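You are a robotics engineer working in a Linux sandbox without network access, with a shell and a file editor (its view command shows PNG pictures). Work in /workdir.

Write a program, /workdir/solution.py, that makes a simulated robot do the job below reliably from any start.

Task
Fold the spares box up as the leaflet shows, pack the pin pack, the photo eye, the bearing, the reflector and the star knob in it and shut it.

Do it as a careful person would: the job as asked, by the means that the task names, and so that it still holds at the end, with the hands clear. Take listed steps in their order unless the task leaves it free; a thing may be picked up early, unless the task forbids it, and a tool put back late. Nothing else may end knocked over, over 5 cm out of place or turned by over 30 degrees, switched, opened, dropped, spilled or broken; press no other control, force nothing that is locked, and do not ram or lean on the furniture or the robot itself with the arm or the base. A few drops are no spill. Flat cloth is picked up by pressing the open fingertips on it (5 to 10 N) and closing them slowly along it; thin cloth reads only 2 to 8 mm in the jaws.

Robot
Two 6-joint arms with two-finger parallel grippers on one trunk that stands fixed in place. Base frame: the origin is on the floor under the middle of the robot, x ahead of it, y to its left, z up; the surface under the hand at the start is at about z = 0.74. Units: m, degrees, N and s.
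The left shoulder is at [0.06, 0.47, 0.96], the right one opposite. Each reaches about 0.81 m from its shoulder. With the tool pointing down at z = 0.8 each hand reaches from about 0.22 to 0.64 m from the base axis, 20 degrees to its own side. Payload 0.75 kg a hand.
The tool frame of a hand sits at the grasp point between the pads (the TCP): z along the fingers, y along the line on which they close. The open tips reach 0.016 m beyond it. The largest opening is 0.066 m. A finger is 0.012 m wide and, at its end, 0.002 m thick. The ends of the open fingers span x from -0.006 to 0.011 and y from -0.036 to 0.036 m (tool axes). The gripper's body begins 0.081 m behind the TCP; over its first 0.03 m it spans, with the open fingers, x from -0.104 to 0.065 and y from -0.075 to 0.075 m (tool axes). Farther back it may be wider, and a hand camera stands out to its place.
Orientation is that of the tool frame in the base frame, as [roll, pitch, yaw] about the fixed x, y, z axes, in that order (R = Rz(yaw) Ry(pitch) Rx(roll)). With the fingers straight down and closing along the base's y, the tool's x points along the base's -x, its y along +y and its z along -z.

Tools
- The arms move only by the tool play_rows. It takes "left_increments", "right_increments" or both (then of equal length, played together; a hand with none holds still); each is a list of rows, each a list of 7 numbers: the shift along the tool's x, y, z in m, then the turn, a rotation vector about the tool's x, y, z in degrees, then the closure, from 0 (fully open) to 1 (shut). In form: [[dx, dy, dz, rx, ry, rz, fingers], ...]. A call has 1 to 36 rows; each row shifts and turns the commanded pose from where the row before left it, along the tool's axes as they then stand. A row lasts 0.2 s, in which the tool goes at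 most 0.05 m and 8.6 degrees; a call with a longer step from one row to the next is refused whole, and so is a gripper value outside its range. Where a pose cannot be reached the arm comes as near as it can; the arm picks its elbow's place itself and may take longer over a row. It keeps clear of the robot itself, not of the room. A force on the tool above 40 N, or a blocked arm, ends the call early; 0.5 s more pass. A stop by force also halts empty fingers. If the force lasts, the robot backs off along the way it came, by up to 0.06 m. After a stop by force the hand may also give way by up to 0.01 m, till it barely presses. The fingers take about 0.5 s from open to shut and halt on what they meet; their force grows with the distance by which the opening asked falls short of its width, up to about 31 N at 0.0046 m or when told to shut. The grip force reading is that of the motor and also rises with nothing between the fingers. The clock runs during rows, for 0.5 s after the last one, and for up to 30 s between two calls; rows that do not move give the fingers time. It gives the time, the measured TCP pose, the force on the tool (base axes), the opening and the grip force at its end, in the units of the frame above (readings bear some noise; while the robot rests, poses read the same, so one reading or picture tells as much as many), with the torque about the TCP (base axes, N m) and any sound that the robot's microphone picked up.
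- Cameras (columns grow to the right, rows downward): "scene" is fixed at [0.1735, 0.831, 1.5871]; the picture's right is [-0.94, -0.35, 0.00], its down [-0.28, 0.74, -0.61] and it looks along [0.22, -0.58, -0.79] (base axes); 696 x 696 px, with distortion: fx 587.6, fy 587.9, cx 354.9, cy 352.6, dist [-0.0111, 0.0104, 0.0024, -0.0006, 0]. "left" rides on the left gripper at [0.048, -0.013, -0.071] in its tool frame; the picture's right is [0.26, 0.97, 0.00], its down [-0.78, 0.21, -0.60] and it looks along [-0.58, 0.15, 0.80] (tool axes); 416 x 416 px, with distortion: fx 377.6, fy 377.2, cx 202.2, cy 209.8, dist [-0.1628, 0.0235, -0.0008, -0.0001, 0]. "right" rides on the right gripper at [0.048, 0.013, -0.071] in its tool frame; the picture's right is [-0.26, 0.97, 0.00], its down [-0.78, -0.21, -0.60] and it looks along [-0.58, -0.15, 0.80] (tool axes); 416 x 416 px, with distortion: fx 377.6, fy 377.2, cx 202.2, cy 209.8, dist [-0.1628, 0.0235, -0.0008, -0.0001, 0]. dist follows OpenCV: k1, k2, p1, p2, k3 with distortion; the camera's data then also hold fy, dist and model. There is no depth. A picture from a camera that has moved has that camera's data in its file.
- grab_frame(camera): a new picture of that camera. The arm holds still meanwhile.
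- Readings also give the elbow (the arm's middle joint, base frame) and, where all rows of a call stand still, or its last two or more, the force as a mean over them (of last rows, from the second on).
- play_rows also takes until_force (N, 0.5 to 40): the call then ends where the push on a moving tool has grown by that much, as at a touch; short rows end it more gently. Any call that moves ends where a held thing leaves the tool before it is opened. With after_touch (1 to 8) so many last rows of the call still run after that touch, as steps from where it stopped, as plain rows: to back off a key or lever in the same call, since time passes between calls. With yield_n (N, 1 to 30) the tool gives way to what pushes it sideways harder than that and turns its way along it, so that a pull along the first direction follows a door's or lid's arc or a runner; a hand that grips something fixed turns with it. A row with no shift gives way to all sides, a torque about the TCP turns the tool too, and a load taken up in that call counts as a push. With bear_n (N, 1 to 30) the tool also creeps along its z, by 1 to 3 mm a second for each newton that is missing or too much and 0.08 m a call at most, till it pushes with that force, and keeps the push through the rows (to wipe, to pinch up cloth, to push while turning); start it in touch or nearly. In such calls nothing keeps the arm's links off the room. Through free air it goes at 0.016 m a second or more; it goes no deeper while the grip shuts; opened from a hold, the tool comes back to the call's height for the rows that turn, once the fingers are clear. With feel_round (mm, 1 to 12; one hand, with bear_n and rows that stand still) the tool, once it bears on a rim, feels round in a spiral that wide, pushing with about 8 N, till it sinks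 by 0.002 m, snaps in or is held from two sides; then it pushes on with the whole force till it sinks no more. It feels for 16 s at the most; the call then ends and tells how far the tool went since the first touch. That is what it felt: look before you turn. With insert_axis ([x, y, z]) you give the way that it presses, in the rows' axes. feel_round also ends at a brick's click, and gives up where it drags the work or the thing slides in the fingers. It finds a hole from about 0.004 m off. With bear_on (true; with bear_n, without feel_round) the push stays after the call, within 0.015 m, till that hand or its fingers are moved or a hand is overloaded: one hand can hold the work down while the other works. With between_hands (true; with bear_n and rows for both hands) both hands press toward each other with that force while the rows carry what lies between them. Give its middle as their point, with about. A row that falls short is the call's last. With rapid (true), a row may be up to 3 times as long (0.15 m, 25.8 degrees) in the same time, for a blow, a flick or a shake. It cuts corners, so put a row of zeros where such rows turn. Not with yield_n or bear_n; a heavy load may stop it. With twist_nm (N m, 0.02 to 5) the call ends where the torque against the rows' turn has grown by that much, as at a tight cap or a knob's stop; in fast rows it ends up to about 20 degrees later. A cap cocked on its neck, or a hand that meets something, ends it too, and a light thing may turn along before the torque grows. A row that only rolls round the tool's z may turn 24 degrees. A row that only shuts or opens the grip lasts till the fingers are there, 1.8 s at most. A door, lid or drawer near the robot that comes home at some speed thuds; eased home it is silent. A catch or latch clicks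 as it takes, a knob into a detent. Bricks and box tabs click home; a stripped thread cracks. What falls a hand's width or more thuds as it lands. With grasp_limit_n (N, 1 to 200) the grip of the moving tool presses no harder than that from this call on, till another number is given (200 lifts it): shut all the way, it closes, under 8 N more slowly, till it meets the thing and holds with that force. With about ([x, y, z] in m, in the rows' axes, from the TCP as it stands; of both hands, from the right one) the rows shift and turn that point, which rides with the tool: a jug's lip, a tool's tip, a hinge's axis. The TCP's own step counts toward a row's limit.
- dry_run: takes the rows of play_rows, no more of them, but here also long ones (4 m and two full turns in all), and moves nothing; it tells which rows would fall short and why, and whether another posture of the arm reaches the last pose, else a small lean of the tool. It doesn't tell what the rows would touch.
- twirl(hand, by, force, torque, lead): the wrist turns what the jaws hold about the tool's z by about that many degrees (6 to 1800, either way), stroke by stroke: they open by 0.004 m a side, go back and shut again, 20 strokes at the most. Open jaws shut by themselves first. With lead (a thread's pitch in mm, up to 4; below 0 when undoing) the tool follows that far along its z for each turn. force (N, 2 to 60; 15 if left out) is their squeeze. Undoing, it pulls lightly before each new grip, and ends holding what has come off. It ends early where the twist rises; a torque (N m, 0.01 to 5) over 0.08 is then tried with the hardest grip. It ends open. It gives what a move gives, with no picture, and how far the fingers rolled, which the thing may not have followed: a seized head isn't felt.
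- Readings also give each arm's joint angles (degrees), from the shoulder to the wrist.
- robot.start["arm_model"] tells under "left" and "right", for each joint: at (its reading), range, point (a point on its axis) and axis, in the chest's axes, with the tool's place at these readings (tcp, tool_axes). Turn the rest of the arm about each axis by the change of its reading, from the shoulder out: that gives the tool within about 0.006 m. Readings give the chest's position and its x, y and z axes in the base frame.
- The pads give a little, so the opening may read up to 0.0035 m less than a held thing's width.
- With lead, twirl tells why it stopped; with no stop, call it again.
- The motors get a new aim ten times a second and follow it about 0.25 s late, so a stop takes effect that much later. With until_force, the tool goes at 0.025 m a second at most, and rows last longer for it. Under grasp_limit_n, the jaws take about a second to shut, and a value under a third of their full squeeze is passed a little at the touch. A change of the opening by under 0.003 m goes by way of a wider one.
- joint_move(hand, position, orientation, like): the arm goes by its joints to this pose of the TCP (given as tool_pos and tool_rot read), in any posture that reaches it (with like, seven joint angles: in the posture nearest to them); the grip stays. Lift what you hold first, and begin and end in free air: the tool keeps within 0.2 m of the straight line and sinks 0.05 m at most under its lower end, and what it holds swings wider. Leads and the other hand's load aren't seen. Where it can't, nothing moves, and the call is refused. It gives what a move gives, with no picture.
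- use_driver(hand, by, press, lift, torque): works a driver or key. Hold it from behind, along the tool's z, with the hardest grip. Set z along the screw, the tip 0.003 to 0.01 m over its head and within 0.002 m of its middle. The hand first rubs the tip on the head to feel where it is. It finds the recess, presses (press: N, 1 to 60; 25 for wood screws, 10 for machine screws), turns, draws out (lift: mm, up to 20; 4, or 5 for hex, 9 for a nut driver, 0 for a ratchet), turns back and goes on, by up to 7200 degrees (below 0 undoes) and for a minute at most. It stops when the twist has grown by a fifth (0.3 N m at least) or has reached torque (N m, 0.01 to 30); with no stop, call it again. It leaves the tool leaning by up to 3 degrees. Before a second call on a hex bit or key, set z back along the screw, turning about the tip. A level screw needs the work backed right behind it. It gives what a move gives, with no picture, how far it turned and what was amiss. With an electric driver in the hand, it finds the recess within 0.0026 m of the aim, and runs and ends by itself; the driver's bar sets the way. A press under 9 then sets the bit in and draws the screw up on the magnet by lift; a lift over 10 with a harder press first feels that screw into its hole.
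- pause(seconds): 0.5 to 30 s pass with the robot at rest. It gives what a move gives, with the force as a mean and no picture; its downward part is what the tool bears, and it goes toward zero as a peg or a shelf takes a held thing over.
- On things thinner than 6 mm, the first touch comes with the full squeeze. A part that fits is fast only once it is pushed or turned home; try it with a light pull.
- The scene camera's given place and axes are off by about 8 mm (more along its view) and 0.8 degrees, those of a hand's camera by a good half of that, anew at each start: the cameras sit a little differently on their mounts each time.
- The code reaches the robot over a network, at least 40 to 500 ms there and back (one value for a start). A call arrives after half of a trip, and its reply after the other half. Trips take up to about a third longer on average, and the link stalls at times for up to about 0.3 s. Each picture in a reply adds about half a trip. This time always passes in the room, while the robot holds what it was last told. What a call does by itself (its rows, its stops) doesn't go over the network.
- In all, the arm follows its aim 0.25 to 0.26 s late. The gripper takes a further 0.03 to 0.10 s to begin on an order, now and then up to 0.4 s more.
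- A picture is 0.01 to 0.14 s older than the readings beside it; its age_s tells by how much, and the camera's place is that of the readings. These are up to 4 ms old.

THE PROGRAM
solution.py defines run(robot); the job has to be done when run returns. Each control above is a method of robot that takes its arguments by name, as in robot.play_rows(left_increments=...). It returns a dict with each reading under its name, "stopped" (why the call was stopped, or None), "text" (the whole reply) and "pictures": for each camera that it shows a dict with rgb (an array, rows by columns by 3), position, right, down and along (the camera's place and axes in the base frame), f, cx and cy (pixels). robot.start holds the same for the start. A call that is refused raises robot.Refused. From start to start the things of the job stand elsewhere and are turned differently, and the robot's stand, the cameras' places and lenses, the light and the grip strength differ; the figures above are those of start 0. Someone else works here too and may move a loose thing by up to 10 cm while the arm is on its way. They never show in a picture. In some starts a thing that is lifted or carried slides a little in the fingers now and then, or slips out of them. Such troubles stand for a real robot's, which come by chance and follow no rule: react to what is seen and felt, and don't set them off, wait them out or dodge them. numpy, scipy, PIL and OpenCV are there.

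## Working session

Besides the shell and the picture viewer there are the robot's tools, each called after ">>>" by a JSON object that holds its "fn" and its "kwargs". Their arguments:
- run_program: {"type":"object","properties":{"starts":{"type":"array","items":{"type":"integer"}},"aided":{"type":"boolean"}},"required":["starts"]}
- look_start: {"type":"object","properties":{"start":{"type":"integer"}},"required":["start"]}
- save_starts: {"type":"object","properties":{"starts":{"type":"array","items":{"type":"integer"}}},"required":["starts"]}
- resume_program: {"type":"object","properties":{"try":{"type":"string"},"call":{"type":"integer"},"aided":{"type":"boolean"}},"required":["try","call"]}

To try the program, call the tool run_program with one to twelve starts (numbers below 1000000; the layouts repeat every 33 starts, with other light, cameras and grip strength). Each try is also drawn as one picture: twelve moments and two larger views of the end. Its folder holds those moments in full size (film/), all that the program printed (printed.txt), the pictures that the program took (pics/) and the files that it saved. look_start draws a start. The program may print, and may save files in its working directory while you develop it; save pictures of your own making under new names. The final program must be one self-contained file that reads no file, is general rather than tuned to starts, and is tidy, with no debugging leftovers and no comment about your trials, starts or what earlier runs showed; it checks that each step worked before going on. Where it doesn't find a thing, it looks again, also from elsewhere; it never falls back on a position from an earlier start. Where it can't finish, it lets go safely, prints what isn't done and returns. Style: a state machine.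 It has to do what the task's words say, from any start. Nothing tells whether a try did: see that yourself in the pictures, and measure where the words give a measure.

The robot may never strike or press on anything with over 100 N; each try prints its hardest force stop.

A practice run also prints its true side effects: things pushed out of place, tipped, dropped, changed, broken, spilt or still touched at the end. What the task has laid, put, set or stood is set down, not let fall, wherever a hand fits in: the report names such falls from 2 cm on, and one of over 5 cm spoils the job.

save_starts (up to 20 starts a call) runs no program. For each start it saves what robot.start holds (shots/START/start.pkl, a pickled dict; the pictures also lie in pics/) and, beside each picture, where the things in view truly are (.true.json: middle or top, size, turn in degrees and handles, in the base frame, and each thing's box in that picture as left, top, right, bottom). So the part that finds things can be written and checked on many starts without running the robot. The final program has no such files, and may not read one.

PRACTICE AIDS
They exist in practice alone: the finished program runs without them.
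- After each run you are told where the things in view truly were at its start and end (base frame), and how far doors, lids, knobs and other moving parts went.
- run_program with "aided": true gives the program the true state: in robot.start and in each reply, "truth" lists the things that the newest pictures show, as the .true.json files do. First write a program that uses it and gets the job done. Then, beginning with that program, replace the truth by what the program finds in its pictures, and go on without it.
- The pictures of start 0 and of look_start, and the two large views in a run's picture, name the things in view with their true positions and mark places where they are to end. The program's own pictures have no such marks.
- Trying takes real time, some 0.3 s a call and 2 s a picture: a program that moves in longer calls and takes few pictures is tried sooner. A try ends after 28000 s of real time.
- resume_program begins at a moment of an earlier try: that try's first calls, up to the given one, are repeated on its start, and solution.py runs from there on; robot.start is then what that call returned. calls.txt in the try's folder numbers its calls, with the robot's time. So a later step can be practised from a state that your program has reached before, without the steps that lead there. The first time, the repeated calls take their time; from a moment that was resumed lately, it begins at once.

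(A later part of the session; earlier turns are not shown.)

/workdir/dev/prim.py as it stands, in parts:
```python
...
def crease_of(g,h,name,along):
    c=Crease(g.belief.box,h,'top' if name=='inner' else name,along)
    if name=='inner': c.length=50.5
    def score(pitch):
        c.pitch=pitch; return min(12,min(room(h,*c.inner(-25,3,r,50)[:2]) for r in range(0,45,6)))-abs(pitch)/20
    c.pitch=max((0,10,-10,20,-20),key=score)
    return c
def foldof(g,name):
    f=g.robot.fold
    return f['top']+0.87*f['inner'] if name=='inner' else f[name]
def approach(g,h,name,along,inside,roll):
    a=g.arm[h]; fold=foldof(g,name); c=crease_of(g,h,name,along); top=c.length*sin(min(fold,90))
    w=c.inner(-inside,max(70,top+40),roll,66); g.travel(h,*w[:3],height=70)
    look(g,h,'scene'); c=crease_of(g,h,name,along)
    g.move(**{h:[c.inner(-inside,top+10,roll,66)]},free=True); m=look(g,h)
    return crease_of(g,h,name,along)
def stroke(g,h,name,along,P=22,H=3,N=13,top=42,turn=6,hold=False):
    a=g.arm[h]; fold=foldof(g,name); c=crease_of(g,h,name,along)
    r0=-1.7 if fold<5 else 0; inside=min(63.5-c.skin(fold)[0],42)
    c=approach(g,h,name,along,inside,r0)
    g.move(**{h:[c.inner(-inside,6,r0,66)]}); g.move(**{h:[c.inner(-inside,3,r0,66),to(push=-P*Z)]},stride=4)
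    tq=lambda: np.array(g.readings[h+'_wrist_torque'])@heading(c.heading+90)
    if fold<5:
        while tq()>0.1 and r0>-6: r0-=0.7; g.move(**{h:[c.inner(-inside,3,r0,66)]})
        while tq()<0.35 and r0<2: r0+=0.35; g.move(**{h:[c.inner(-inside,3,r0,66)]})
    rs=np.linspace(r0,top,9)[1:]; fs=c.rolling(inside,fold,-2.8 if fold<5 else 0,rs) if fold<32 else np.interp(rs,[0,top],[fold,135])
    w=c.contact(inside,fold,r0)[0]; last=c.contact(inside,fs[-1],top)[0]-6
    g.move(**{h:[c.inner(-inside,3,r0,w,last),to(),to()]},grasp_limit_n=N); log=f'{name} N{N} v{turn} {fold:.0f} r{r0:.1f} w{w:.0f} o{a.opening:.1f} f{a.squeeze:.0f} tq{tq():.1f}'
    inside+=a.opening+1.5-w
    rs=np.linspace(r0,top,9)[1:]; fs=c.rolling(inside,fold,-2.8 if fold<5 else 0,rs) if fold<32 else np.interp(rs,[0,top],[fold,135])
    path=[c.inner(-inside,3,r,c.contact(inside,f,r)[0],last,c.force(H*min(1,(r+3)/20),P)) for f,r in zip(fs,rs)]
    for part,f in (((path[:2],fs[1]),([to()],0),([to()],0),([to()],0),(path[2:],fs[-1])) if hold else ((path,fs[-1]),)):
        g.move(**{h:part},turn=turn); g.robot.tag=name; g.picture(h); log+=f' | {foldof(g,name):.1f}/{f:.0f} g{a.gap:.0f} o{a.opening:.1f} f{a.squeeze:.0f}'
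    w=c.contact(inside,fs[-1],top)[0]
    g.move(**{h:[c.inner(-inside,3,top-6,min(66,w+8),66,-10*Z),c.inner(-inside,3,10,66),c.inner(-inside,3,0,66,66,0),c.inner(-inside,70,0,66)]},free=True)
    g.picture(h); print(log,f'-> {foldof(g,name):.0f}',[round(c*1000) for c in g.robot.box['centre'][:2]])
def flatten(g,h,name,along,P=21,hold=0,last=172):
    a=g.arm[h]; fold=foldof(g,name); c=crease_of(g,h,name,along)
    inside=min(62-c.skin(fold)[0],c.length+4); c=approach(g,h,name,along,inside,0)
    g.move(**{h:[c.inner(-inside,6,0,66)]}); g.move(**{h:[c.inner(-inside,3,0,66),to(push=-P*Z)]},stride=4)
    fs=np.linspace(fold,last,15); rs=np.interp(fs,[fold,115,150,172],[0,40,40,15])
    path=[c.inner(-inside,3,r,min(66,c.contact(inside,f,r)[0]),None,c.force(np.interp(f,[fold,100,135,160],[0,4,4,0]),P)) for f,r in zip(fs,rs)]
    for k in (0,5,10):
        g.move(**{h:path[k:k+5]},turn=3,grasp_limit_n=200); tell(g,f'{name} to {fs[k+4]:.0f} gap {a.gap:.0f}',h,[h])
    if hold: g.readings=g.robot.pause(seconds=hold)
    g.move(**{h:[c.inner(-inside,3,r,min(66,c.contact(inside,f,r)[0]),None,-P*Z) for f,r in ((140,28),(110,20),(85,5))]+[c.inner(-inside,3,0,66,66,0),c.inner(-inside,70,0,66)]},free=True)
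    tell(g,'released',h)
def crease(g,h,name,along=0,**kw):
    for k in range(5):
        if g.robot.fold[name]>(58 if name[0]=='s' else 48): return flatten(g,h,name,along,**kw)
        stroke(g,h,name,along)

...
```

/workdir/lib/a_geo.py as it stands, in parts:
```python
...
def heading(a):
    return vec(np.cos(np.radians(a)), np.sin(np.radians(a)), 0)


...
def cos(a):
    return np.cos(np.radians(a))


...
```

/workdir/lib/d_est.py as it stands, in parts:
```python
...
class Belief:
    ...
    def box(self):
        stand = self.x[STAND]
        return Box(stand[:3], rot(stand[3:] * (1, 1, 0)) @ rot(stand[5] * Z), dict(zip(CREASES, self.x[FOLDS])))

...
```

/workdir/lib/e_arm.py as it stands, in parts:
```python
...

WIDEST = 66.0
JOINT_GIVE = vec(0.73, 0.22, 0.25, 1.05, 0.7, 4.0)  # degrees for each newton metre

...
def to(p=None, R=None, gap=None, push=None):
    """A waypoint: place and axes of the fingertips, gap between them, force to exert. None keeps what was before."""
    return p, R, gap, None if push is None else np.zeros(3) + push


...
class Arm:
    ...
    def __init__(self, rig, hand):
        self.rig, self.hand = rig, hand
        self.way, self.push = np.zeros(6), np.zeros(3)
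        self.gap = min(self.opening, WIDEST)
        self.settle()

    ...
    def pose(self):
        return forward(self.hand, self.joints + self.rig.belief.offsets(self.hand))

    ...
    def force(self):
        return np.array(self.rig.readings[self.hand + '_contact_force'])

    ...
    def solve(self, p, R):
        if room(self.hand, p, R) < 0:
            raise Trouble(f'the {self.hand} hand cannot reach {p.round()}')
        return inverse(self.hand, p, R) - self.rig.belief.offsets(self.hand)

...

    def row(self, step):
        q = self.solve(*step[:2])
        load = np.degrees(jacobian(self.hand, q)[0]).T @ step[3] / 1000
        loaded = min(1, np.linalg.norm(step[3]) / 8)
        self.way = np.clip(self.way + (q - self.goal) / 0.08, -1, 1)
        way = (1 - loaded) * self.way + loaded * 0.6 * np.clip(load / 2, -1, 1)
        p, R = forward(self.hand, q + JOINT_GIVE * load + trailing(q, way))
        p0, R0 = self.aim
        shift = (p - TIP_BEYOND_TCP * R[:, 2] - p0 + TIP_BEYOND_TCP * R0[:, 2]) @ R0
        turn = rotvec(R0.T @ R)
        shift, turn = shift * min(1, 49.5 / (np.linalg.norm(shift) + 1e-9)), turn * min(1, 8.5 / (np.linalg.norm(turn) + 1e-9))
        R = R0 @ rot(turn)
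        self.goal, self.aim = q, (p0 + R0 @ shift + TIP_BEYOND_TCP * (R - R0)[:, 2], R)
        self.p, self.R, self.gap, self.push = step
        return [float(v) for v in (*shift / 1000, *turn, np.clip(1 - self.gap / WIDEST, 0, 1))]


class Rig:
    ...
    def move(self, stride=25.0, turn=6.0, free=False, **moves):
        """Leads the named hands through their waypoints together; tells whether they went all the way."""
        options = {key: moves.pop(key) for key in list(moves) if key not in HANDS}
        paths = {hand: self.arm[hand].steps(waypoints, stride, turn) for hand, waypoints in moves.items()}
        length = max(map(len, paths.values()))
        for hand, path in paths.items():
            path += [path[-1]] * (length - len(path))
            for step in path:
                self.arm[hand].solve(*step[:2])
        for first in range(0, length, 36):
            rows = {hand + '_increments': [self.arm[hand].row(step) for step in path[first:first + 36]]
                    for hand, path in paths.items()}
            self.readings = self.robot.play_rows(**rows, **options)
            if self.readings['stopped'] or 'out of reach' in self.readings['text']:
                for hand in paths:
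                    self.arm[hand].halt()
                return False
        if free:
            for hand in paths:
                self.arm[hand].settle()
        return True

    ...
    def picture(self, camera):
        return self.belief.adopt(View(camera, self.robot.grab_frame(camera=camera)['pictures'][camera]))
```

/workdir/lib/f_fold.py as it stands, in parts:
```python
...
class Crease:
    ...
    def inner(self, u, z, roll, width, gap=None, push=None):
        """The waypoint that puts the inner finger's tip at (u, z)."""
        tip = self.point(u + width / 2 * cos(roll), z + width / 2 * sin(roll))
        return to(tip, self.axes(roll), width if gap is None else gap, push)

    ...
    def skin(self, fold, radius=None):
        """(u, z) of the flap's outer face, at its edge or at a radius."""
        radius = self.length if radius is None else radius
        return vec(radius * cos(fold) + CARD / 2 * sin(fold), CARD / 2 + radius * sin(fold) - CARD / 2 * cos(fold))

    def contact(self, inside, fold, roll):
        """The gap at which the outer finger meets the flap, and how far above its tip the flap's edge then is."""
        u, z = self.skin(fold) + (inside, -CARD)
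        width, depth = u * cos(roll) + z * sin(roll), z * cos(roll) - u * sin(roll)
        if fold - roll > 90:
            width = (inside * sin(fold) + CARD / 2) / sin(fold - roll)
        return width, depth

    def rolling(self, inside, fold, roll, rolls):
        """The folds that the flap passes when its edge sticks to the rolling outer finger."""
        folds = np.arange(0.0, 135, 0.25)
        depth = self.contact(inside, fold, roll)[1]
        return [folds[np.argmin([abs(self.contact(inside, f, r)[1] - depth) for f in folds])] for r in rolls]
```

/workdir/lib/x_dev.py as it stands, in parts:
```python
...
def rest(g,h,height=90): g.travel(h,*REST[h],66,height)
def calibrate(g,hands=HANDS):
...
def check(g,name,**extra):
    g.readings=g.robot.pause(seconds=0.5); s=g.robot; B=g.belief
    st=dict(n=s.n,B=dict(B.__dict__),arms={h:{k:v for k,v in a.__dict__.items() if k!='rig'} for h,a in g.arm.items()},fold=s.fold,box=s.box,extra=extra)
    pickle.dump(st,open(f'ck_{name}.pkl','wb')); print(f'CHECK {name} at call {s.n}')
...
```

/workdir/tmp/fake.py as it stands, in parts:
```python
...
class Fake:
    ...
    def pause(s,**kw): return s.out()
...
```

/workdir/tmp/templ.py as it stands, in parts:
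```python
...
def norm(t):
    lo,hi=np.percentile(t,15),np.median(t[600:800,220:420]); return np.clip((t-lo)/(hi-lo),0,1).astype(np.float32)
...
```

>>> {"fn": "run_program", "kwargs": {"starts": [5,31], "aided": true}}

```text
start 5: the program ran to its end; ended at 297 s after 347 calls; force stops 0; side effects: none; picture: runs/038_start5/film.png
truly, at the start (base frame, m): spares box middle [0.39, 0.252, 0.741], turned -12.0 degrees; pin pack middle [0.293, -0.069, 0.751], turned 50.0 degrees; spares box inside top [0.39, 0.253, 0.743], turned -12.0 degrees; photo eye middle [0.428, 0.016, 0.75], turned 73.0 degrees; reflector middle [0.452, -0.184, 0.748], turned -18.0 degrees; star knob middle [0.42, -0.085, 0.752], turned 73.0 degrees; spares box front wall middle [0.368, 0.152, 0.741], turned to -0.0 degrees (shut 90.0, open 0.0); spares box wall top middle [0.363, 0.127, 0.741], turned to -0.0 degrees (shut 90.0, open 0.0); spares box inner wall middle [0.357, 0.102, 0.741], turned to 0.0 degrees (shut 90.0, open 0.0); spares box left front ear middle [0.261, 0.173, 0.741], turned to -0.0 degrees (shut 90.0, open 0.0); spares box right front ear middle [0.474, 0.127, 0.741], turned to -0.0 degrees (shut 90.0, open 0.0); spares box left side middle [0.283, 0.275, 0.741], turned to 0.0 degrees (shut 90.0, open 0.0); spares box right side middle [0.497, 0.228, 0.741], turned to 0.0 degrees (shut 90.0, open 0.0); spares box back wall middle [0.411, 0.351, 0.741], turned to -0.0 degrees (shut 90.0, open 0.0); spares box left back ear middle [0.305, 0.373, 0.741], turned to 0.0 degrees (shut 90.0, open 0.0); spares box right back ear middle [0.518, 0.327, 0.741], turned to 0.0 degrees (shut 90.0, open 0.0)
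truly, at the end (base frame, m): spares box middle [0.382, 0.248, 0.741], turned -11.0 degrees; pin pack middle [0.293, -0.069, 0.751], turned 50.0 degrees; spares box inside top [0.382, 0.25, 0.743], turned -11.0 degrees; photo eye middle [0.428, 0.016, 0.75], turned 73.0 degrees; bearing middle [0.51, 0.016, 0.748], turned -91.0 degrees; reflector middle [0.452, -0.184, 0.748], turned -18.0 degrees; star knob middle [0.42, -0.085, 0.752], turned 73.0 degrees; spares box right side middle [0.489, 0.227, 0.742], turned to 0.1 degrees (shut 90.0, open 0.0); spares box right back ear middle [0.508, 0.327, 0.742], turned to 0.3 degrees (shut 90.0, open 0.0); spares box right front ear middle [0.469, 0.125, 0.742], turned to 0.4 degrees (shut 90.0, open 0.0); spares box front wall middle [0.363, 0.148, 0.742], turned to 0.3 degrees (shut 90.0, open 0.0); spares box back wall middle [0.401, 0.348, 0.742], turned to 0.0 degrees (shut 90.0, open 0.0); spares box wall top middle [0.358, 0.123, 0.742], turned to -0.0 degrees (shut 90.0, open 0.0); spares box inner wall middle [0.353, 0.098, 0.742], turned to -0.0 degrees (shut 90.0, open 0.0); spares box right lid wing middle [0.518, 0.427, 0.743], turned to 3.6 degrees (shut 90.0, open 0.0); spares box left side middle [0.275, 0.269, 0.742], turned to 0.3 degrees (shut 90.0, open 0.0)
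truly, parts that move: spares box front wall turns from 90 (shut) to 0 (open) degrees: -0 at the start, -0 to 0.3 on the way, 0.3 at the end; spares box wall top turns from 90 (shut) to 0 (open) degrees: -0 at the start, -0 to -0 on the way, -0 at the end; spares box inner wall turns from 90 (shut) to 0 (open) degrees: 0 at the start, 0 to 0 on the way, -0 at the end; spares box left front ear turns from 90 (shut) to 0 (open) degrees: -0 at the start, -0 to 0.3 on the way, 0.3 at the end; spares box right front ear turns from 90 (shut) to 0 (open) degrees: -0 at the start, -0 to 0.4 on the way, 0.4 at the end; spares box left side turns from 90 (shut) to 0 (open) degrees: 0 at the start, 0 to 12.8 on the way, 0.3 at the end; spares box right side turns from 90 (shut) to 0 (open) degrees: 0 at the start, 0 to 13 on the way, 0.1 at the end; spares box back wall turns from 90 (shut) to 0 (open) degrees: -0 at the start, -1.2 to 0.2 on the way, 0 at the end
cal left [319.7 234.4 107.5] True (173, 11) [-0.   0.3 -0.  -1.1  0.5  0.2] [-4.5  1.5  1.1]
cal left [307.9 154.2 108.8] True (192, 28) [-0.3  0.4 -0.4 -0.6  1.2 -0.4] [-4.6  0.5  1.6]
cal left [398.4 253.3 108.9] True (207, 44) [-0.2  0.5 -0.4 -0.7  1.2  0. ] [-4.7  0.9  1.9]
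flap N8 0.0 r-1.7 o63.5 f7 tq0.9 |2.2 63.3 0.7 |4.1 63.3 0.8 |5.4 63.3 0.7 |7.0 63.0 0.8 |10.3 62.8 0.8 |0.1 53.6 0.6 -> 0.2
flap N13 0.2 r-2.0 o62.1 f12 tq0.8 |1.6 62.1 0.8 |3.5 61.9 0.8 |5.6 61.9 0.9 |6.8 61.6 0.8 |10.8 61.4 0.7 |15.4 61.2 0.9 -> 0.2
flap N22 0.2 r-2.0 o59.1 f17 tq0.7 |3.2 59.1 0.7 |4.8 59.1 0.7 |6.1 58.9 0.7 |8.4 58.9 0.8 |11.4 58.7 0.8 |16.3 58.2 0.6 -> 1.2
wing+ N13 0.4 r-1.3 o62.1 f11 tq0.8 |2.6 62.1 0.8 |3.9 62.1 0.8 |6.3 62.1 0.8 |7.8 61.9 0.9 |10.9 61.6 0.9 |17.2 61.2 0.9 -> 1.8
wing+ N22 1.8 r-1.3 o58.0 f15 tq0.8 |5.6 58.0 0.8 |7.2 57.7 0.8 |9.2 57.7 0.8 |10.2 57.7 0.8 |14.0 57.5 0.8 |18.9 57.0 0.9 -> 2.8
wing+ N8 2.8 r-1.0 o62.1 f7 tq0.9 |4.8 62.1 0.9 |6.4 62.1 1.0 |8.0 62.1 1.0 |9.8 62.1 1.1 |13.6 61.6 1.0 |18.0 61.4 1.0 -> 3.6
side- N22 0.1 r-1.7 o62.1 f19 tq0.8 |3.0 57.7 0.8 |4.0 57.5 0.8 |5.5 57.5 0.7 |6.3 57.5 0.7 |9.0 57.5 0.7 |12.8 57.0 0.7 -> 0.1
side- N8 0.1 r-2.4 o61.4 f7 tq0.7 |1.1 61.4 0.7 |2.6 61.4 0.7 |4.4 61.4 0.8 |5.6 61.4 0.7 |8.1 61.2 0.7 |0.0 61.0 0.8 -> 0.1
side- N13 0.1 r-2.0 o61.2 f12 tq0.6 |1.8 61.2 0.6 |3.2 61.2 0.7 |4.2 61.0 0.6 |5.7 61.0 0.7 |8.4 60.7 0.7 |0.1 52.0 0.5 -> 0.2
side+ N8 0.2 r-1.7 o61.4 f7 tq0.9 |1.6 61.4 0.9 |2.7 61.4 0.9 |4.1 61.4 0.9 |5.6 61.4 0.9 |8.4 61.2 0.9 |12.3 61.0 1.0 -> 0.1
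side+ N13 0.1 r-1.3 o62.6 f12 tq1.1 |2.0 62.6 1.0 |3.0 62.6 1.1 |4.9 62.6 1.0 |5.9 62.3 1.0 |9.1 62.1 1.0 |13.0 61.9 1.0 -> 0.1
side+ N22 0.1 r-1.3 o59.1 f17 tq1.0 |1.9 59.1 0.8 |3.2 59.1 0.9 |4.4 58.9 0.9 |5.9 58.9 0.8 |8.4 58.7 0.8 |12.6 58.2 0.8 -> 0.1

start 31: the program ran to its end; ended at 279 s after 344 calls; force stops 2, the hardest at 40 N; side effects: none; picture: runs/038_start31/film.png
truly, at the start (base frame, m): spares box middle [0.409, 0.27, 0.741], turned -12.0 degrees; pin pack middle [0.464, -0.107, 0.751], turned 67.0 degrees; spares box inside top [0.41, 0.272, 0.743], turned -12.0 degrees; photo eye middle [0.319, -0.023, 0.75], turned 149.0 degrees; bearing middle [0.56, -0.153, 0.748], turned -94.0 degrees; reflector middle [0.452, 0.03, 0.748], turned 21.0 degrees; star knob middle [0.312, 0.052, 0.752], turned 5.0 degrees; spares box left side middle [0.303, 0.294, 0.741], turned to 0.0 degrees (shut 90.0, open 0.0); spares box left front ear middle [0.281, 0.192, 0.741], turned to -0.0 degrees (shut 90.0, open 0.0); spares box front wall middle [0.387, 0.171, 0.741], turned to -0.0 degrees (shut 90.0, open 0.0); spares box wall top middle [0.382, 0.145, 0.741], turned to -0.0 degrees (shut 90.0, open 0.0); spares box inner wall middle [0.376, 0.12, 0.741], turned to 0.0 degrees (shut 90.0, open 0.0); spares box left back ear middle [0.325, 0.392, 0.741], turned to 0.0 degrees (shut 90.0, open 0.0); spares box back wall middle [0.431, 0.369, 0.741], turned to -0.0 degrees (shut 90.0, open 0.0); spares box right side middle [0.516, 0.246, 0.741], turned to 0.0 degrees (shut 90.0, open 0.0); spares box right front ear middle [0.493, 0.145, 0.741], turned to -0.0 degrees (shut 90.0, open 0.0)
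truly, at the end (base frame, m): spares box middle [0.385, 0.268, 0.741], turned -12.0 degrees; pin pack middle [0.464, -0.107, 0.751], turned 67.0 degrees; spares box inside top [0.385, 0.27, 0.743], turned -12.0 degrees; photo eye middle [0.319, -0.023, 0.75], turned 149.0 degrees; bearing middle [0.56, -0.153, 0.748], turned -94.0 degrees; reflector middle [0.452, 0.03, 0.748], turned 21.0 degrees; star knob middle [0.312, 0.052, 0.752], turned 5.0 degrees; spares box right side middle [0.492, 0.247, 0.742], turned to 0.1 degrees (shut 90.0, open 0.0); spares box right back ear middle [0.512, 0.346, 0.742], turned to 0.9 degrees (shut 90.0, open 0.0); spares box right front ear middle [0.471, 0.145, 0.742], turned to 0.4 degrees (shut 90.0, open 0.0); spares box front wall middle [0.364, 0.169, 0.742], turned to 0.3 degrees (shut 90.0, open 0.0); spares box back wall middle [0.405, 0.368, 0.742], turned to 0.0 degrees (shut 90.0, open 0.0); spares box wall top middle [0.359, 0.143, 0.742], turned to -0.0 degrees (shut 90.0, open 0.0); spares box inner wall middle [0.354, 0.118, 0.742], turned to -0.0 degrees (shut 90.0, open 0.0); spares box right lid wing middle [0.522, 0.446, 0.742], turned to 0.4 degrees (shut 90.0, open 0.0); spares box left side middle [0.278, 0.29, 0.742], turned to 0.2 degrees (shut 90.0, open 0.0)
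truly, parts that move: spares box left side turns from 90 (shut) to 0 (open) degrees: 0 at the start, 0 to 12.2 on the way, 0.2 at the end; spares box left front ear turns from 90 (shut) to 0 (open) degrees: -0 at the start, -0 to 0.2 on the way, 0.2 at the end; spares box front wall turns from 90 (shut) to 0 (open) degrees: -0 at the start, -0 to 0.4 on the way, 0.3 at the end; spares box wall top turns from 90 (shut) to 0 (open) degrees: -0 at the start, -0 to -0 on the way, -0 at the end; spares box inner wall turns from 90 (shut) to 0 (open) degrees: 0 at the start, 0 to 0 on the way, -0 at the end; spares box left back ear turns from 90 (shut) to 0 (open) degrees: 0 at the start, 0 to 0.4 on the way, 0.4 at the end; spares box back wall turns from 90 (shut) to 0 (open) degrees: -0 at the start, -0.5 to 0.1 on the way, 0 at the end; spares box right side turns from 90 (shut) to 0 (open) degrees: 0 at the start, 0 to 12.8 on the way, 0.1 at the end
cal left [336.2 248.7 107.8] True (208, 14) [-0.6 -0.2  0.   2.6 -0.8  1.2] [ 6.2 -2.  -3.6]
cal left [329.  168.8 109. ] True (219, 41) [-0.7 -0.2  0.1  2.8 -0.9  1.1] [ 6.6 -2.2 -3.5]
cal left [412.7 272.1 109.2] True (190, 62) [-0.7 -0.2  0.2  2.7 -1.2  1.1] [ 6.4 -2.4 -3.4]
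flap N8 0.0 r-2.0 o62.4 f7 tq0.5 |1.4 62.0 0.7 |3.0 62.0 0.8 |4.7 62.0 0.8 |6.3 62.0 0.8 |9.7 61.6 0.8 |0.2 52.8 0.6 -> 0.3
flap N13 0.3 r-1.7 o63.2 f11 tq0.4 |1.3 63.2 0.8 |3.8 63.2 0.8 |4.9 62.8 0.8 |6.4 62.8 0.8 |9.7 62.4 0.9 |15.1 62.4 0.8 -> 0.2
flap N22 0.2 r-2.0 o57.6 f17 tq0.6 |2.1 57.6 0.8 |3.6 57.6 0.8 |5.3 57.6 0.8 |6.9 57.2 0.7 |9.9 57.2 0.8 |14.6 56.8 0.8 -> 0.3
wing+ N13 0.3 r-2.8 o60.0 f11 tq0.8 |2.2 60.0 0.8 |3.6 60.0 0.8 |5.4 60.0 0.8 |7.0 59.6 0.9 |9.9 59.6 0.8 |14.8 59.2 0.8 -> 0.2
  MSG#141 stopped in row 3 (left hand): the force on the tool passed its limit at 40 N (the readings are from after the stop); the commanded pose is now the measured one
wing+ N22 0.2 r-2.4 o56.8 f1 tq-0.1 |0.9 51.6 0.1 -> 0.9
wing+ N8 0.9 r-2.0 o63.6 f8 tq0.8 |3.4 63.6 0.8 |5.0 63.6 0.8 |6.4 63.6 0.8 |8.2 63.6 0.9 |11.3 63.2 0.9 |0.3 54.4 0.6 -> 0.5
side- N22 0.2 r-2.0 o60.0 f20 tq0.9 |2.1 58.0 0.7 |3.2 58.0 0.9 |4.3 58.0 0.9 |5.5 58.0 0.9 |8.2 57.6 0.8 |12.2 57.6 0.9 -> 0.1
  MSG#225 stopped in row 2 (left hand): the force on the tool passed its limit at 40 N (the readings are from after the stop); the commanded pose is now the measured one
side- N8 0.1 r-1.7 o62.4 f7 tq0.5 |1.4 62.4 0.8 |2.3 62.4 0.8 |4.1 62.4 0.8 |5.3 62.4 0.9 |8.3 62.0 0.9 |0.1 52.0 0.3 -> 0.2
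side- N13 0.2 r-1.3 o61.6 f11 tq0.9 |1.0 61.6 0.9 |2.6 61.2 0.9 |4.0 61.2 1.0 |5.2 61.2 0.9 |8.2 60.8 1.0 |0.1 56.0 0.7 -> 0.2
side+ N8 0.2 r-2.4 o61.6 f8 tq0.8 |1.9 61.6 0.8 |3.3 61.6 0.7 |4.6 61.6 0.8 |6.0 61.6 0.8 |8.6 61.2 0.8 |0.1 55.6 0.5 -> 0.2
side+ N13 0.2 r-2.0 o62.4 f11 tq0.8 |2.4 62.0 0.8 |3.5 62.0 0.8 |4.9 62.0 0.8 |6.1 62.0 0.8 |8.9 61.6 0.8 |12.8 61.6 0.8 -> 0.1
side+ N22 0.1 r-2.4 o60.4 f22 tq0.5 |2.8 58.4 0.8 |4.0 58.4 0.7 |4.9 58.4 0.8 |6.4 58.4 0.8 |8.9 58.0 0.7 |12.6 58.0 0.8 -> 0.1
```

```bash
cd /workdir; python - <<'E'
s=open('dev/prim.py').read()
a=s.index('def stroke('); b=s.index('def flatten(')
s=s[:a]+'''def stroke(g,h,name,along,P=21,H=4,N=17,top=42,turn=1.5):
    a=g.arm[h]; fold=foldof(g,name); c=crease_of(g,h,name,along)
    r0=-1.7 if fold<5 else -1; inside=min(63.5-c.skin(fold)[0],42)
    c=approach(g,h,name,along,inside,r0)
    g.move(**{h:[c.inner(-inside,6,r0,66)]}); g.move(**{h:[c.inner(-inside,3,r0,66),to(push=-P*Z)]},stride=4)
    tq=lambda: np.array(g.readings[h+'_wrist_torque'])@heading(c.heading+90)
    if fold<3:
        while tq()>0.1 and r0>-6: r0-=0.7; g.move(**{h:[c.inner(-inside,3,r0,66)]})
    while tq()<0.4 and r0<2: r0+=0.4; g.move(**{h:[c.inner(-inside,3,r0,66)]})
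    rs=np.arange(6,top+1,6); plan=lambda: c.rolling(inside,fold,r0,rs) if fold<32 else np.interp(rs,[0,top],[fold,135])
    w=c.contact(inside,fold,r0)[0]; last=c.contact(inside,plan()[-1],top)[0]-8
    g.move(**{h:[c.inner(-inside,3,r0,w,last,c.force(H/2,P)),to(),to()]},grasp_limit_n=N); log=f'{name} N{N} {fold:.0f} r{r0:.1f} o{a.opening:.1f} f{a.squeeze:.0f} tq{tq():.1f} F{np.linalg.norm(a.force):.0f}'
    inside+=a.opening+1.5-w; fs=plan(); best=fold
    for f,r in zip(fs,rs):
        w=c.contact(inside,f,r)[0]
        g.move(**{h:[c.inner(-inside,3,r,w,last,c.force(H,P+r/10))]},turn=turn); g.robot.tag=name; g.picture(h); log+=f' |{foldof(g,name):.0f} {a.opening-w:.1f} f{a.squeeze:.0f} F{np.linalg.norm(a.force):.0f}'
        if foldof(g,name)<best: break
        best=foldof(g,name)
    w=a.opening
    g.move(**{h:[c.inner(-inside,3,r,w,w,-12*Z),c.inner(-inside,3,r-4,min(66,w+8),None),c.inner(-inside,3,r/4,66),c.inner(-inside,3,0,66,66,0),c.inner(-inside,70,0,66)]},free=True)
    g.picture(h); print(log,f'-> {foldof(g,name):.0f}',[round(c*1000) for c in g.robot.box['centre'][:2]])
'''+s[b:]
open('dev/prim.py','w').write(s)
E
cat > dev/e16.py <<'E'
def main(g):
    calibrate(g,['left'])
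    for name in ('flap','side-','side+'):
        for k in range(3):
            if foldof(g,name)<45: stroke(g,'left',name,0)
E
./mk e16.py; python tmp/fake.py 5 | tail -3
```

```text
side+ N17 0 r2.3 o49.1 f0 tq0.0 F1 |0 -1.4 f0 F1 |0 -1.2 f0 F1 |0 -0.9 f0 F1 |0 -0.6 f0 F1 |0 -0.2 f0 F1 |0 0.3 f0 F1 |0 0.8 f0 F1 -> 0 [390, 252]
side+ N17 0 r2.3 o49.1 f0 tq0.0 F1 |0 -1.4 f0 F1 |0 -1.2 f0 F1 |0 -0.9 f0 F1 |0 -0.6 f0 F1 |0 -0.2 f0 F1 |0 0.3 f0 F1 |0 0.8 f0 F1 -> 0 [390, 252]
rows 800
```

>>> {"fn": "run_program", "kwargs": {"starts": [5,31], "aided": true}}

```text
start 5: the program ran to its end; ended at 235 s after 207 calls; force stops 1, the hardest at 40 N; side effects: none; picture: runs/039_start5/film.png
truly, at the start (base frame, m): spares box middle [0.39, 0.252, 0.741], turned -12.0 degrees; pin pack middle [0.293, -0.069, 0.751], turned 50.0 degrees; spares box inside top [0.39, 0.253, 0.743], turned -12.0 degrees; photo eye middle [0.428, 0.016, 0.75], turned 73.0 degrees; reflector middle [0.452, -0.184, 0.748], turned -18.0 degrees; star knob middle [0.42, -0.085, 0.752], turned 73.0 degrees; spares box front wall middle [0.368, 0.152, 0.741], turned to -0.0 degrees (shut 90.0, open 0.0); spares box wall top middle [0.363, 0.127, 0.741], turned to -0.0 degrees (shut 90.0, open 0.0); spares box inner wall middle [0.357, 0.102, 0.741], turned to 0.0 degrees (shut 90.0, open 0.0); spares box left front ear middle [0.261, 0.173, 0.741], turned to -0.0 degrees (shut 90.0, open 0.0); spares box right front ear middle [0.474, 0.127, 0.741], turned to -0.0 degrees (shut 90.0, open 0.0); spares box left side middle [0.283, 0.275, 0.741], turned to 0.0 degrees (shut 90.0, open 0.0); spares box right side middle [0.497, 0.228, 0.741], turned to 0.0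 degrees (shut 90.0, open 0.0); spares box back wall middle [0.411, 0.351, 0.741], turned to -0.0 degrees (shut 90.0, open 0.0); spares box left back ear middle [0.305, 0.373, 0.741], turned to 0.0 degrees (shut 90.0, open 0.0); spares box right back ear middle [0.518, 0.327, 0.741], turned to 0.0 degrees (shut 90.0, open 0.0)
truly, at the end (base frame, m): spares box middle [0.369, 0.2, 0.741], turned -12.0 degrees; pin pack middle [0.293, -0.069, 0.751], turned 50.0 degrees; spares box inside top [0.369, 0.202, 0.743], turned -12.0 degrees; photo eye middle [0.422, -0.035, 0.75], turned 78.0 degrees; bearing middle [0.512, 0.014, 0.748], turned -93.0 degrees; reflector middle [0.452, -0.184, 0.748], turned -18.0 degrees; star knob middle [0.42, -0.085, 0.752], turned 73.0 degrees; spares box right side middle [0.471, 0.178, 0.755], turned to 36.5 degrees (shut 90.0, open 0.0); spares box right front ear middle [0.449, 0.076, 0.755], turned to 0.5 degrees (shut 90.0, open 0.0); spares box right back ear middle [0.492, 0.277, 0.755], turned to 0.3 degrees (shut 90.0, open 0.0); spares box front wall middle [0.348, 0.101, 0.742], turned to 0.8 degrees (shut 90.0, open 0.0); spares box back wall middle [0.39, 0.3, 0.742], turned to 0.1 degrees (shut 90.0, open 0.0); spares box wall top middle [0.342, 0.075, 0.742], turned to -0.1 degrees (shut 90.0, open 0.0); spares box inner wall middle [0.337, 0.05, 0.743], turned to -0.1 degrees (shut 90.0, open 0.0); spares box right lid wing middle [0.508, 0.376, 0.742], turned to 0.3 degrees (shut 90.0, open 0.0); leaflet middle [0.728, 0.193, 0.873], turned -87.0 degrees
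truly, parts that move: spares box front wall turns from 90 (shut) to 0 (open) degrees: -0 at the start, -0 to 0.9 on the way, 0.8 at the end; spares box wall top turns from 90 (shut) to 0 (open) degrees: -0 at the start, -0.1 to -0 on the way, -0.1 at the end; spares box inner wall turns from 90 (shut) to 0 (open) degrees: 0 at the start, -0.1 to 0 on the way, -0.1 at the end; spares box left front ear turns from 90 (shut) to 0 (open) degrees: -0 at the start, -0 to 0.4 on the way, 0.3 at the end; spares box right front ear turns from 90 (shut) to 0 (open) degrees: -0 at the start, -0 to 0.6 on the way, 0.5 at the end; spares box left side turns from 90 (shut) to 0 (open) degrees: 0 at the start, 0 to 37.6 on the way, 14.9 at the end; spares box right side turns from 90 (shut) to 0 (open) degrees: 0 at the start, 0 to 72.1 on the way, 36.5 at the end; spares box back wall turns from 90 (shut) to 0 (open) degrees: -0 at the start, -0.3 to 0.3 on the way, 0.1 at the end
cal left [319.7 234.4 107.5] True (168, 14) [-0.   0.3  0.  -1.1  0.5  0.2] [-4.5  1.5  1.1]
cal left [307.9 154.2 108.8] True (191, 30) [-0.3  0.4 -0.4 -0.6  1.2 -0.4] [-4.6  0.5  1.6]
cal left [398.4 253.3 108.9] True (204, 47) [-0.2  0.5 -0.4 -0.7  1.2  0. ] [-4.6  0.9  1.9]
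flap N17 0 r-1.9 o61.6 f15 tq0.5 F19 |14 -1.6 f13 F21 |25 -1.9 f14 F23 |31 -8.2 f10 F20 |12 -17.5 f0 F17 -> 12 [386, 236]
flap N17 12 r-1.0 o64.2 f15 tq0.5 F21 |26 -1.7 f13 F23 |37 -1.8 f14 F25 |42 -10.3 f9 F20 |41 -19.9 f0 F18 -> 19 [381, 213]
flap N17 19 r-1.0 o58.4 f13 tq0.3 F20 |32 -6.1 f11 F20 |36 -19.8 f9 F19 |43 -18.1 f7 F18 |50 -16.2 f6 F20 |56 -14.0 f4 F20 |63 -11.4 f2 F23 |65 -10.1 f0 F27 -> 34 [377, 191]
side- N17 0 r-2.3 o62.6 f15 tq0.6 F24 |12 -1.8 f13 F25 |0 -15.3 f0 F18 -> 0 [380, 190]
side- N17 0 r-2.2 o62.1 f15 tq0.8 F22 |12 -1.6 f13 F26 |20 -1.6 f13 F24 |28 -1.7 f13 F26 |35 -5.8 f11 F29 |12 -14.6 f0 F27 -> 12 [393, 186]
  MSG#136 stopped in row 6 (left hand): the force on the tool passed its limit at 40 N (the readings are from after the stop); the commanded pose is now the measured one
side- N17 12 r-1.0 o61.6 f14 tq0.5 F19 |22 -3.2 f14 F22 |30 -4.0 f14 F24 |37 -8.0 f12 F29 |37 -13.6 f0 F26 -> 15 [404, 184]
side+ N17 0 r-1.2 o61.6 f15 tq0.7 F25 |10 -1.6 f14 F26 |18 -1.7 f14 F27 |26 -1.8 f14 F26 |8 -14.1 f0 F28 -> 8 [403, 185]
side+ N17 8 r-1.0 o59.8 f17 tq0.8 F26 |17 -1.4 f16 F28 |25 -1.6 f13 F27 |34 -1.7 f14 F28 |36 -7.9 f10 F25 |44 -7.5 f7 F26 |51 -6.6 f6 F25 |24 -10.2 f0 F23 -> 24 [387, 192]
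side+ N17 24 r-1.0 o61.2 f17 tq0.9 F27 |34 -1.9 f15 F28 |44 -6.1 f11 F24 |47 -18.7 f0 F26 |54 -16.8 f0 F25 |60 -14.5 f0 F24 |66 -12.1 f0 F22 |72 -9.5 f0 F23 -> 36 [369, 200]

start 31: the program ran to its end; ended at 236 s after 219 calls; force stops 0; side effects: none; picture: runs/039_start31/film.png
truly, at the start (base frame, m): spares box middle [0.409, 0.27, 0.741], turned -12.0 degrees; pin pack middle [0.464, -0.107, 0.751], turned 67.0 degrees; spares box inside top [0.41, 0.272, 0.743], turned -12.0 degrees; photo eye middle [0.319, -0.023, 0.75], turned 149.0 degrees; bearing middle [0.56, -0.153, 0.748], turned -94.0 degrees; reflector middle [0.452, 0.03, 0.748], turned 21.0 degrees; star knob middle [0.312, 0.052, 0.752], turned 5.0 degrees; spares box left side middle [0.303, 0.294, 0.741], turned to 0.0 degrees (shut 90.0, open 0.0); spares box left front ear middle [0.281, 0.192, 0.741], turned to -0.0 degrees (shut 90.0, open 0.0); spares box front wall middle [0.387, 0.171, 0.741], turned to -0.0 degrees (shut 90.0, open 0.0); spares box wall top middle [0.382, 0.145, 0.741], turned to -0.0 degrees (shut 90.0, open 0.0); spares box inner wall middle [0.376, 0.12, 0.741], turned to 0.0 degrees (shut 90.0, open 0.0); spares box left back ear middle [0.325, 0.392, 0.741], turned to 0.0 degrees (shut 90.0, open 0.0); spares box back wall middle [0.431, 0.369, 0.741], turned to -0.0 degrees (shut 90.0, open 0.0); spares box right side middle [0.516, 0.246, 0.741], turned to 0.0 degrees (shut 90.0, open 0.0); spares box right front ear middle [0.493, 0.145, 0.741], turned to -0.0 degrees (shut 90.0, open 0.0)
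truly, at the end (base frame, m): spares box middle [0.357, 0.237, 0.742], turned -12.0 degrees; pin pack middle [0.464, -0.107, 0.751], turned 67.0 degrees; spares box inside top [0.358, 0.238, 0.743], turned -12.0 degrees; photo eye middle [0.319, -0.023, 0.75], turned 149.0 degrees; bearing middle [0.56, -0.153, 0.748], turned -94.0 degrees; reflector middle [0.46, 0.012, 0.748], turned 23.0 degrees; star knob middle [0.309, 0.037, 0.752], turned 7.0 degrees; spares box right side middle [0.461, 0.215, 0.753], turned to 31.3 degrees (shut 90.0, open 0.0); spares box right back ear middle [0.481, 0.314, 0.753], turned to 0.3 degrees (shut 90.0, open 0.0); spares box right front ear middle [0.439, 0.113, 0.753], turned to 0.3 degrees (shut 90.0, open 0.0); spares box front wall middle [0.336, 0.137, 0.742], turned to 0.7 degrees (shut 90.0, open 0.0); spares box back wall middle [0.378, 0.336, 0.742], turned to -0.0 degrees (shut 90.0, open 0.0); spares box wall top middle [0.331, 0.112, 0.742], turned to -0.1 degrees (shut 90.0, open 0.0); spares box inner wall middle [0.326, 0.087, 0.742], turned to -0.0 degrees (shut 90.0, open 0.0); spares box right lid wing middle [0.496, 0.413, 0.742], turned to 0.3 degrees (shut 90.0, open 0.0); spares box left side middle [0.259, 0.258, 0.759], turned to 51.3 degrees (shut 90.0, open 0.0)
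truly, parts that move: spares box left side turns from 90 (shut) to 0 (open) degrees: 0 at the start, 0 to 96.9 on the way, 51.3 at the end; spares box left front ear turns from 90 (shut) to 0 (open) degrees: -0 at the start, -0 to -0 on the way, 0 at the end; spares box front wall turns from 90 (shut) to 0 (open) degrees: -0 at the start, -0 to 0.9 on the way, 0.7 at the end; spares box wall top turns from 90 (shut) to 0 (open) degrees: -0 at the start, -0.1 to -0 on the way, -0.1 at the end; spares box inner wall turns from 90 (shut) to 0 (open) degrees: 0 at the start, 0 to 0 on the way, -0 at the end; spares box left back ear turns from 90 (shut) to 0 (open) degrees: 0 at the start, 0 to 0.1 on the way, 0.1 at the end; spares box back wall turns from 90 (shut) to 0 (open) degrees: -0 at the start, -0.1 to 0.3 on the way, -0 at the end; spares box right side turns from 90 (shut) to 0 (open) degrees: 0 at the start, 0 to 62.6 on the way, 31.3 at the end
cal left [336.2 248.7 107.8] True (207, 13) [-0.6 -0.2  0.   2.6 -0.6  1.1] [ 6.1 -2.  -3.4]
cal left [329.  168.8 109. ] True (217, 41) [-0.7 -0.2  0.1  2.7 -0.9  1.1] [ 6.5 -2.1 -3.4]
cal left [412.7 272.1 109.2] True (191, 65) [-0.7 -0.2  0.3  2.7 -1.3  1.1] [ 6.3 -2.3 -3.4]
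flap N17 0 r-1.6 o62.4 f17 tq0.5 F19 |13 -1.8 f14 F22 |23 -5.8 f13 F21 |27 -14.4 f11 F21 |35 -13.4 f8 F20 |42 -12.0 f5 F21 |20 -14.2 f0 F21 -> 20 [406, 256]
flap N17 20 r-1.0 o60.8 f16 tq0.5 F21 |32 -11.5 f10 F20 |36 -21.2 f9 F21 |44 -19.6 f7 F21 |50 -17.3 f5 F20 |57 -14.3 f3 F22 |64 -11.3 f2 F24 |33 -12.1 f0 F27 -> 33 [399, 233]
  MSG#73 stopped in row 4 (left hand): the held thing left the tool; the commanded pose is now the measured one
flap N17 33 r-1.0 o43.6 f5 tq0.8 F29 |96 -11.2 f15 F32 |117 -9.7 f14 F33 |154 -15.2 f8 F30 |102 -4.4 f1 F3 -> 84 [396, 225]
side- N17 0 r-1.5 o61.6 f15 tq0.7 F21 |10 -2.0 f14 F24 |18 -1.8 f15 F24 |27 -2.2 f15 F27 |7 -13.5 f0 F23 -> 7 [396, 225]
side- N17 7 r-1.0 o60.8 f16 tq0.7 F24 |17 -1.7 f17 F25 |24 -1.4 f15 F25 |32 -5.2 f16 F30 |39 -6.7 f12 F32 |46 -6.5 f10 F32 |54 -6.1 f6 F34 |60 -5.4 f9 F38 -> 29 [410, 223]
side- N17 29 r-1.0 o47.6 f6 tq0.7 F18 |61 -11.9 f5 F12 |67 -11.4 f3 F16 |74 -11.1 f1 F19 |80 -10.9 f0 F22 |86 -10.1 f0 F24 |92 -9.7 f0 F25 |97 -8.9 f0 F28 -> 52 [406, 223]
side+ N17 0 r-2.6 o62.0 f16 tq0.8 F26 |12 -1.9 f16 F25 |20 -2.0 f16 F28 |24 -10.3 f9 F23 |8 -15.1 f0 F24 -> 8 [395, 226]
side+ N17 8 r-0.6 o59.2 f16 tq0.4 F23 |17 -1.4 f16 F24 |25 -1.5 f16 F27 |31 -7.3 f14 F26 |38 -6.6 f12 F27 |45 -6.4 f8 F26 |52 -5.8 f6 F25 |58 -5.3 f6 F26 -> 25 [376, 231]
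side+ N17 25 r-1.0 o61.2 f16 tq0.8 F26 |36 -1.9 f16 F28 |43 -13.3 f6 F25 |48 -17.6 f7 F25 |56 -15.5 f4 F23 |63 -13.6 f2 F25 |31 -14.1 f0 F23 -> 31 [357, 237]
```

```bash
cd /workdir; python - <<'E'
s=open('lib/e_arm.py').read()
s=s.replace('''    def row(self, step):''','''    def orders(self, gaps):
        """The gripper's orders for a run of gaps: it answers a small change by opening first, so changes are pooled."""
        orders = [gaps[-1]]
        for gap in gaps[-2::-1]:
            orders.append(gap if abs(gap - orders[-1]) > LEAST_CHANGE else orders[-1])
        return [self.order if abs(order - self.order) <= LEAST_CHANGE else order for order in orders[::-1]]

    def row(self, step, order):''')
s=s.replace('''        return [float(v) for v in (*shift / 1000, *turn, np.clip(1 - self.gap / WIDEST, 0, 1))]''','''        self.order = order
        return [float(v) for v in (*shift / 1000, *turn, np.clip(1 - order / WIDEST, 0, 1))]''')
s=s.replace("WIDEST = 66.0\n","WIDEST, LEAST_CHANGE = 66.0, 3.3\n")
s=s.replace("self.gap = min(self.opening, WIDEST)","self.gap = self.order = min(self.opening, WIDEST)")
s=s.replace('''                self.arm[hand].solve(*step[:2])
''','''                self.arm[hand].solve(*step[:2])
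            paths[hand] = list(zip(path, self.arm[hand].orders([step[2] for step in path])))
''')
s=s.replace("self.arm[hand].row(step) for step","self.arm[hand].row(*step) for step")
open('lib/e_arm.py','w').write(s)
s=open('dev/prim.py').read()
a=s.index('def stroke('); b=s.index('def crease(')
s=s[:a]+'''def pin(g,h,name,along,inside,r0,P):
    c=approach(g,h,name,along,inside,r0)
    g.move(**{h:[c.inner(-inside,6,r0,66)]}); g.move(**{h:[c.inner(-inside,3,r0,66),to(push=-P*Z)]},stride=4); return c
def unpin(g,h,c,r,P):
    a=g.arm[h]; w=a.opening; u=(a.pose[0]-c.origin)@heading(c.heading)-w/2*cos(r)
    g.move(**{h:[c.inner(u,3,r,w,a.gap,-0.8*P*Z)]}); a.gap=w
    g.move(**{h:[c.inner(u,3,r*(1-t),w+(66-w)*t) for t in np.linspace(0,1,max(3,int((66-w)/6)))[1:]]+[to(),to(push=0),c.inner(u,70,0,66)]},free=True,turn=8)
def stroke(g,h,name,along,P=21,H=3,top=42):
    a=g.arm[h]; fold=foldof(g,name); c=crease_of(g,h,name,along)
    r0=-1.7 if fold<5 else -1; inside=min(63.5-c.skin(fold)[0],42); c=pin(g,h,name,along,inside,r0,P)
    tq=lambda: np.array(g.readings[h+'_wrist_torque'])@heading(c.heading+90)
    if fold<3:
        while tq()>0.1 and r0>-6: r0-=0.7; g.move(**{h:[c.inner(-inside,3,r0,66)]})
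    while tq()<0.4 and r0<2: r0+=0.4; g.move(**{h:[c.inner(-inside,3,r0,66)]})
    if fold<5: top=r0+27*c.length/63
    rs=np.linspace(r0,top,9)[1:]; log=f'{name} {fold:.0f} r{r0:.1f}'; w=c.contact(inside,fold,r0)[0]
    if fold<31:
        last=c.contact(inside,c.rolling(inside,fold,r0,rs)[-1],top)[0]-10
        g.move(**{h:[c.inner(-inside,3,r0,w,last),to(),to()]},grasp_limit_n=16.5 if fold<5 else 11); log+=f' o{a.opening:.1f} f{a.squeeze:.0f} F{np.linalg.norm(a.force):.0f}'
        inside+=np.clip(a.opening+1.5-w,-3,3); fs=c.rolling(inside,fold,r0,rs)
        path=[c.inner(-inside,3,r,c.contact(inside,f,r)[0]-1.5,last,c.force(H*min(1,(r+3)/12),P)) for f,r in zip(fs,rs)]
    else:
        fs=np.interp(rs,[r0,top],[fold+10,135]); ws=[c.contact(inside,f,r)[0] for f,r in zip(fs,rs)]
        path=[c.inner(-inside,3,r0,w-2,w-6),to(),to()]+[c.inner(-inside,3,r,w,w-2,c.force(H,P)) for w,r in zip(ws,rs)]
    g.move(**{h:path},turn=1.5 if fold<5 else 2.7,grasp_limit_n=16.5 if fold<5 else 11); g.robot.tag=name; g.picture(h); log+=f' |{foldof(g,name):.0f}/{fs[-1]:.0f} {a.opening-c.contact(inside,fs[-1],top)[0]:.1f} f{a.squeeze:.0f} F{np.linalg.norm(a.force):.0f}'
    if fold<5: g.readings=g.robot.pause(seconds=3)
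    unpin(g,h,c,top,P); g.picture(h); print(log,f'-> {foldof(g,name):.0f}',[round(c*1000) for c in g.robot.box['centre'][:2]])
def flatten(g,h,name,along,P=20,hold=0,last=172):
    a=g.arm[h]; fold=foldof(g,name); c=crease_of(g,h,name,along)
    inside=min(63-c.skin(fold)[0],c.length+4); c=pin(g,h,name,along,inside,0,P)
    fs=np.linspace(fold,last,15); rs=np.interp(fs,[fold,115,150,172],[0,40,40,15])
    path=[c.inner(-inside,3,r,min(66,c.contact(inside,f,r)[0]),None,c.force(np.interp(f,[fold,100,135,160],[0,4,4,0]),P)) for f,r in zip(fs,rs)]
    g.move(**{h:path},turn=3,grasp_limit_n=25); g.picture(h); log=f'{name} {fold:.0f} flat {foldof(g,name):.0f} o{a.opening:.0f}/{a.gap:.0f} f{a.squeeze:.0f} F{np.linalg.norm(a.force):.0f}'
    if hold: g.readings=g.robot.pause(seconds=hold)
    g.move(**{h:[c.inner(-inside,3,r,min(66,c.contact(inside,f,r)[0]),None,-P*Z) for f,r in ((140,28),(110,20),(85,5))]+[c.inner(-inside,3,0,66,66,0),c.inner(-inside,70,0,66)]},free=True)
    g.picture(h); print(log,f'-> {foldof(g,name):.0f}',[round(c*1000) for c in g.robot.box['centre'][:2]])
'''+s[b:]
s=s.replace("for k in range(5):\n        if g.robot.fold","for k in range(7):\n        if g.robot.fold")
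open('dev/prim.py','w').write(s)
E
cat > dev/e16.py <<'E'
def main(g):
    calibrate(g,['left'])
    for name in ('side+','side-','flap','wing+','wing-'): crease(g,'left',name,last=150 if name[0]=='s' else 172,hold=10)
    rest(g,'left'); check(g,'creased')
E
./mk e16.py; python tmp/fake.py 5 | tail -3
```

```text
wing- 0 r2.3 o51.5 f0 F1 |0/26 -7.2 f0 F1 -> 0 [390, 252]
CHECK creased at call 851
rows 2246
```

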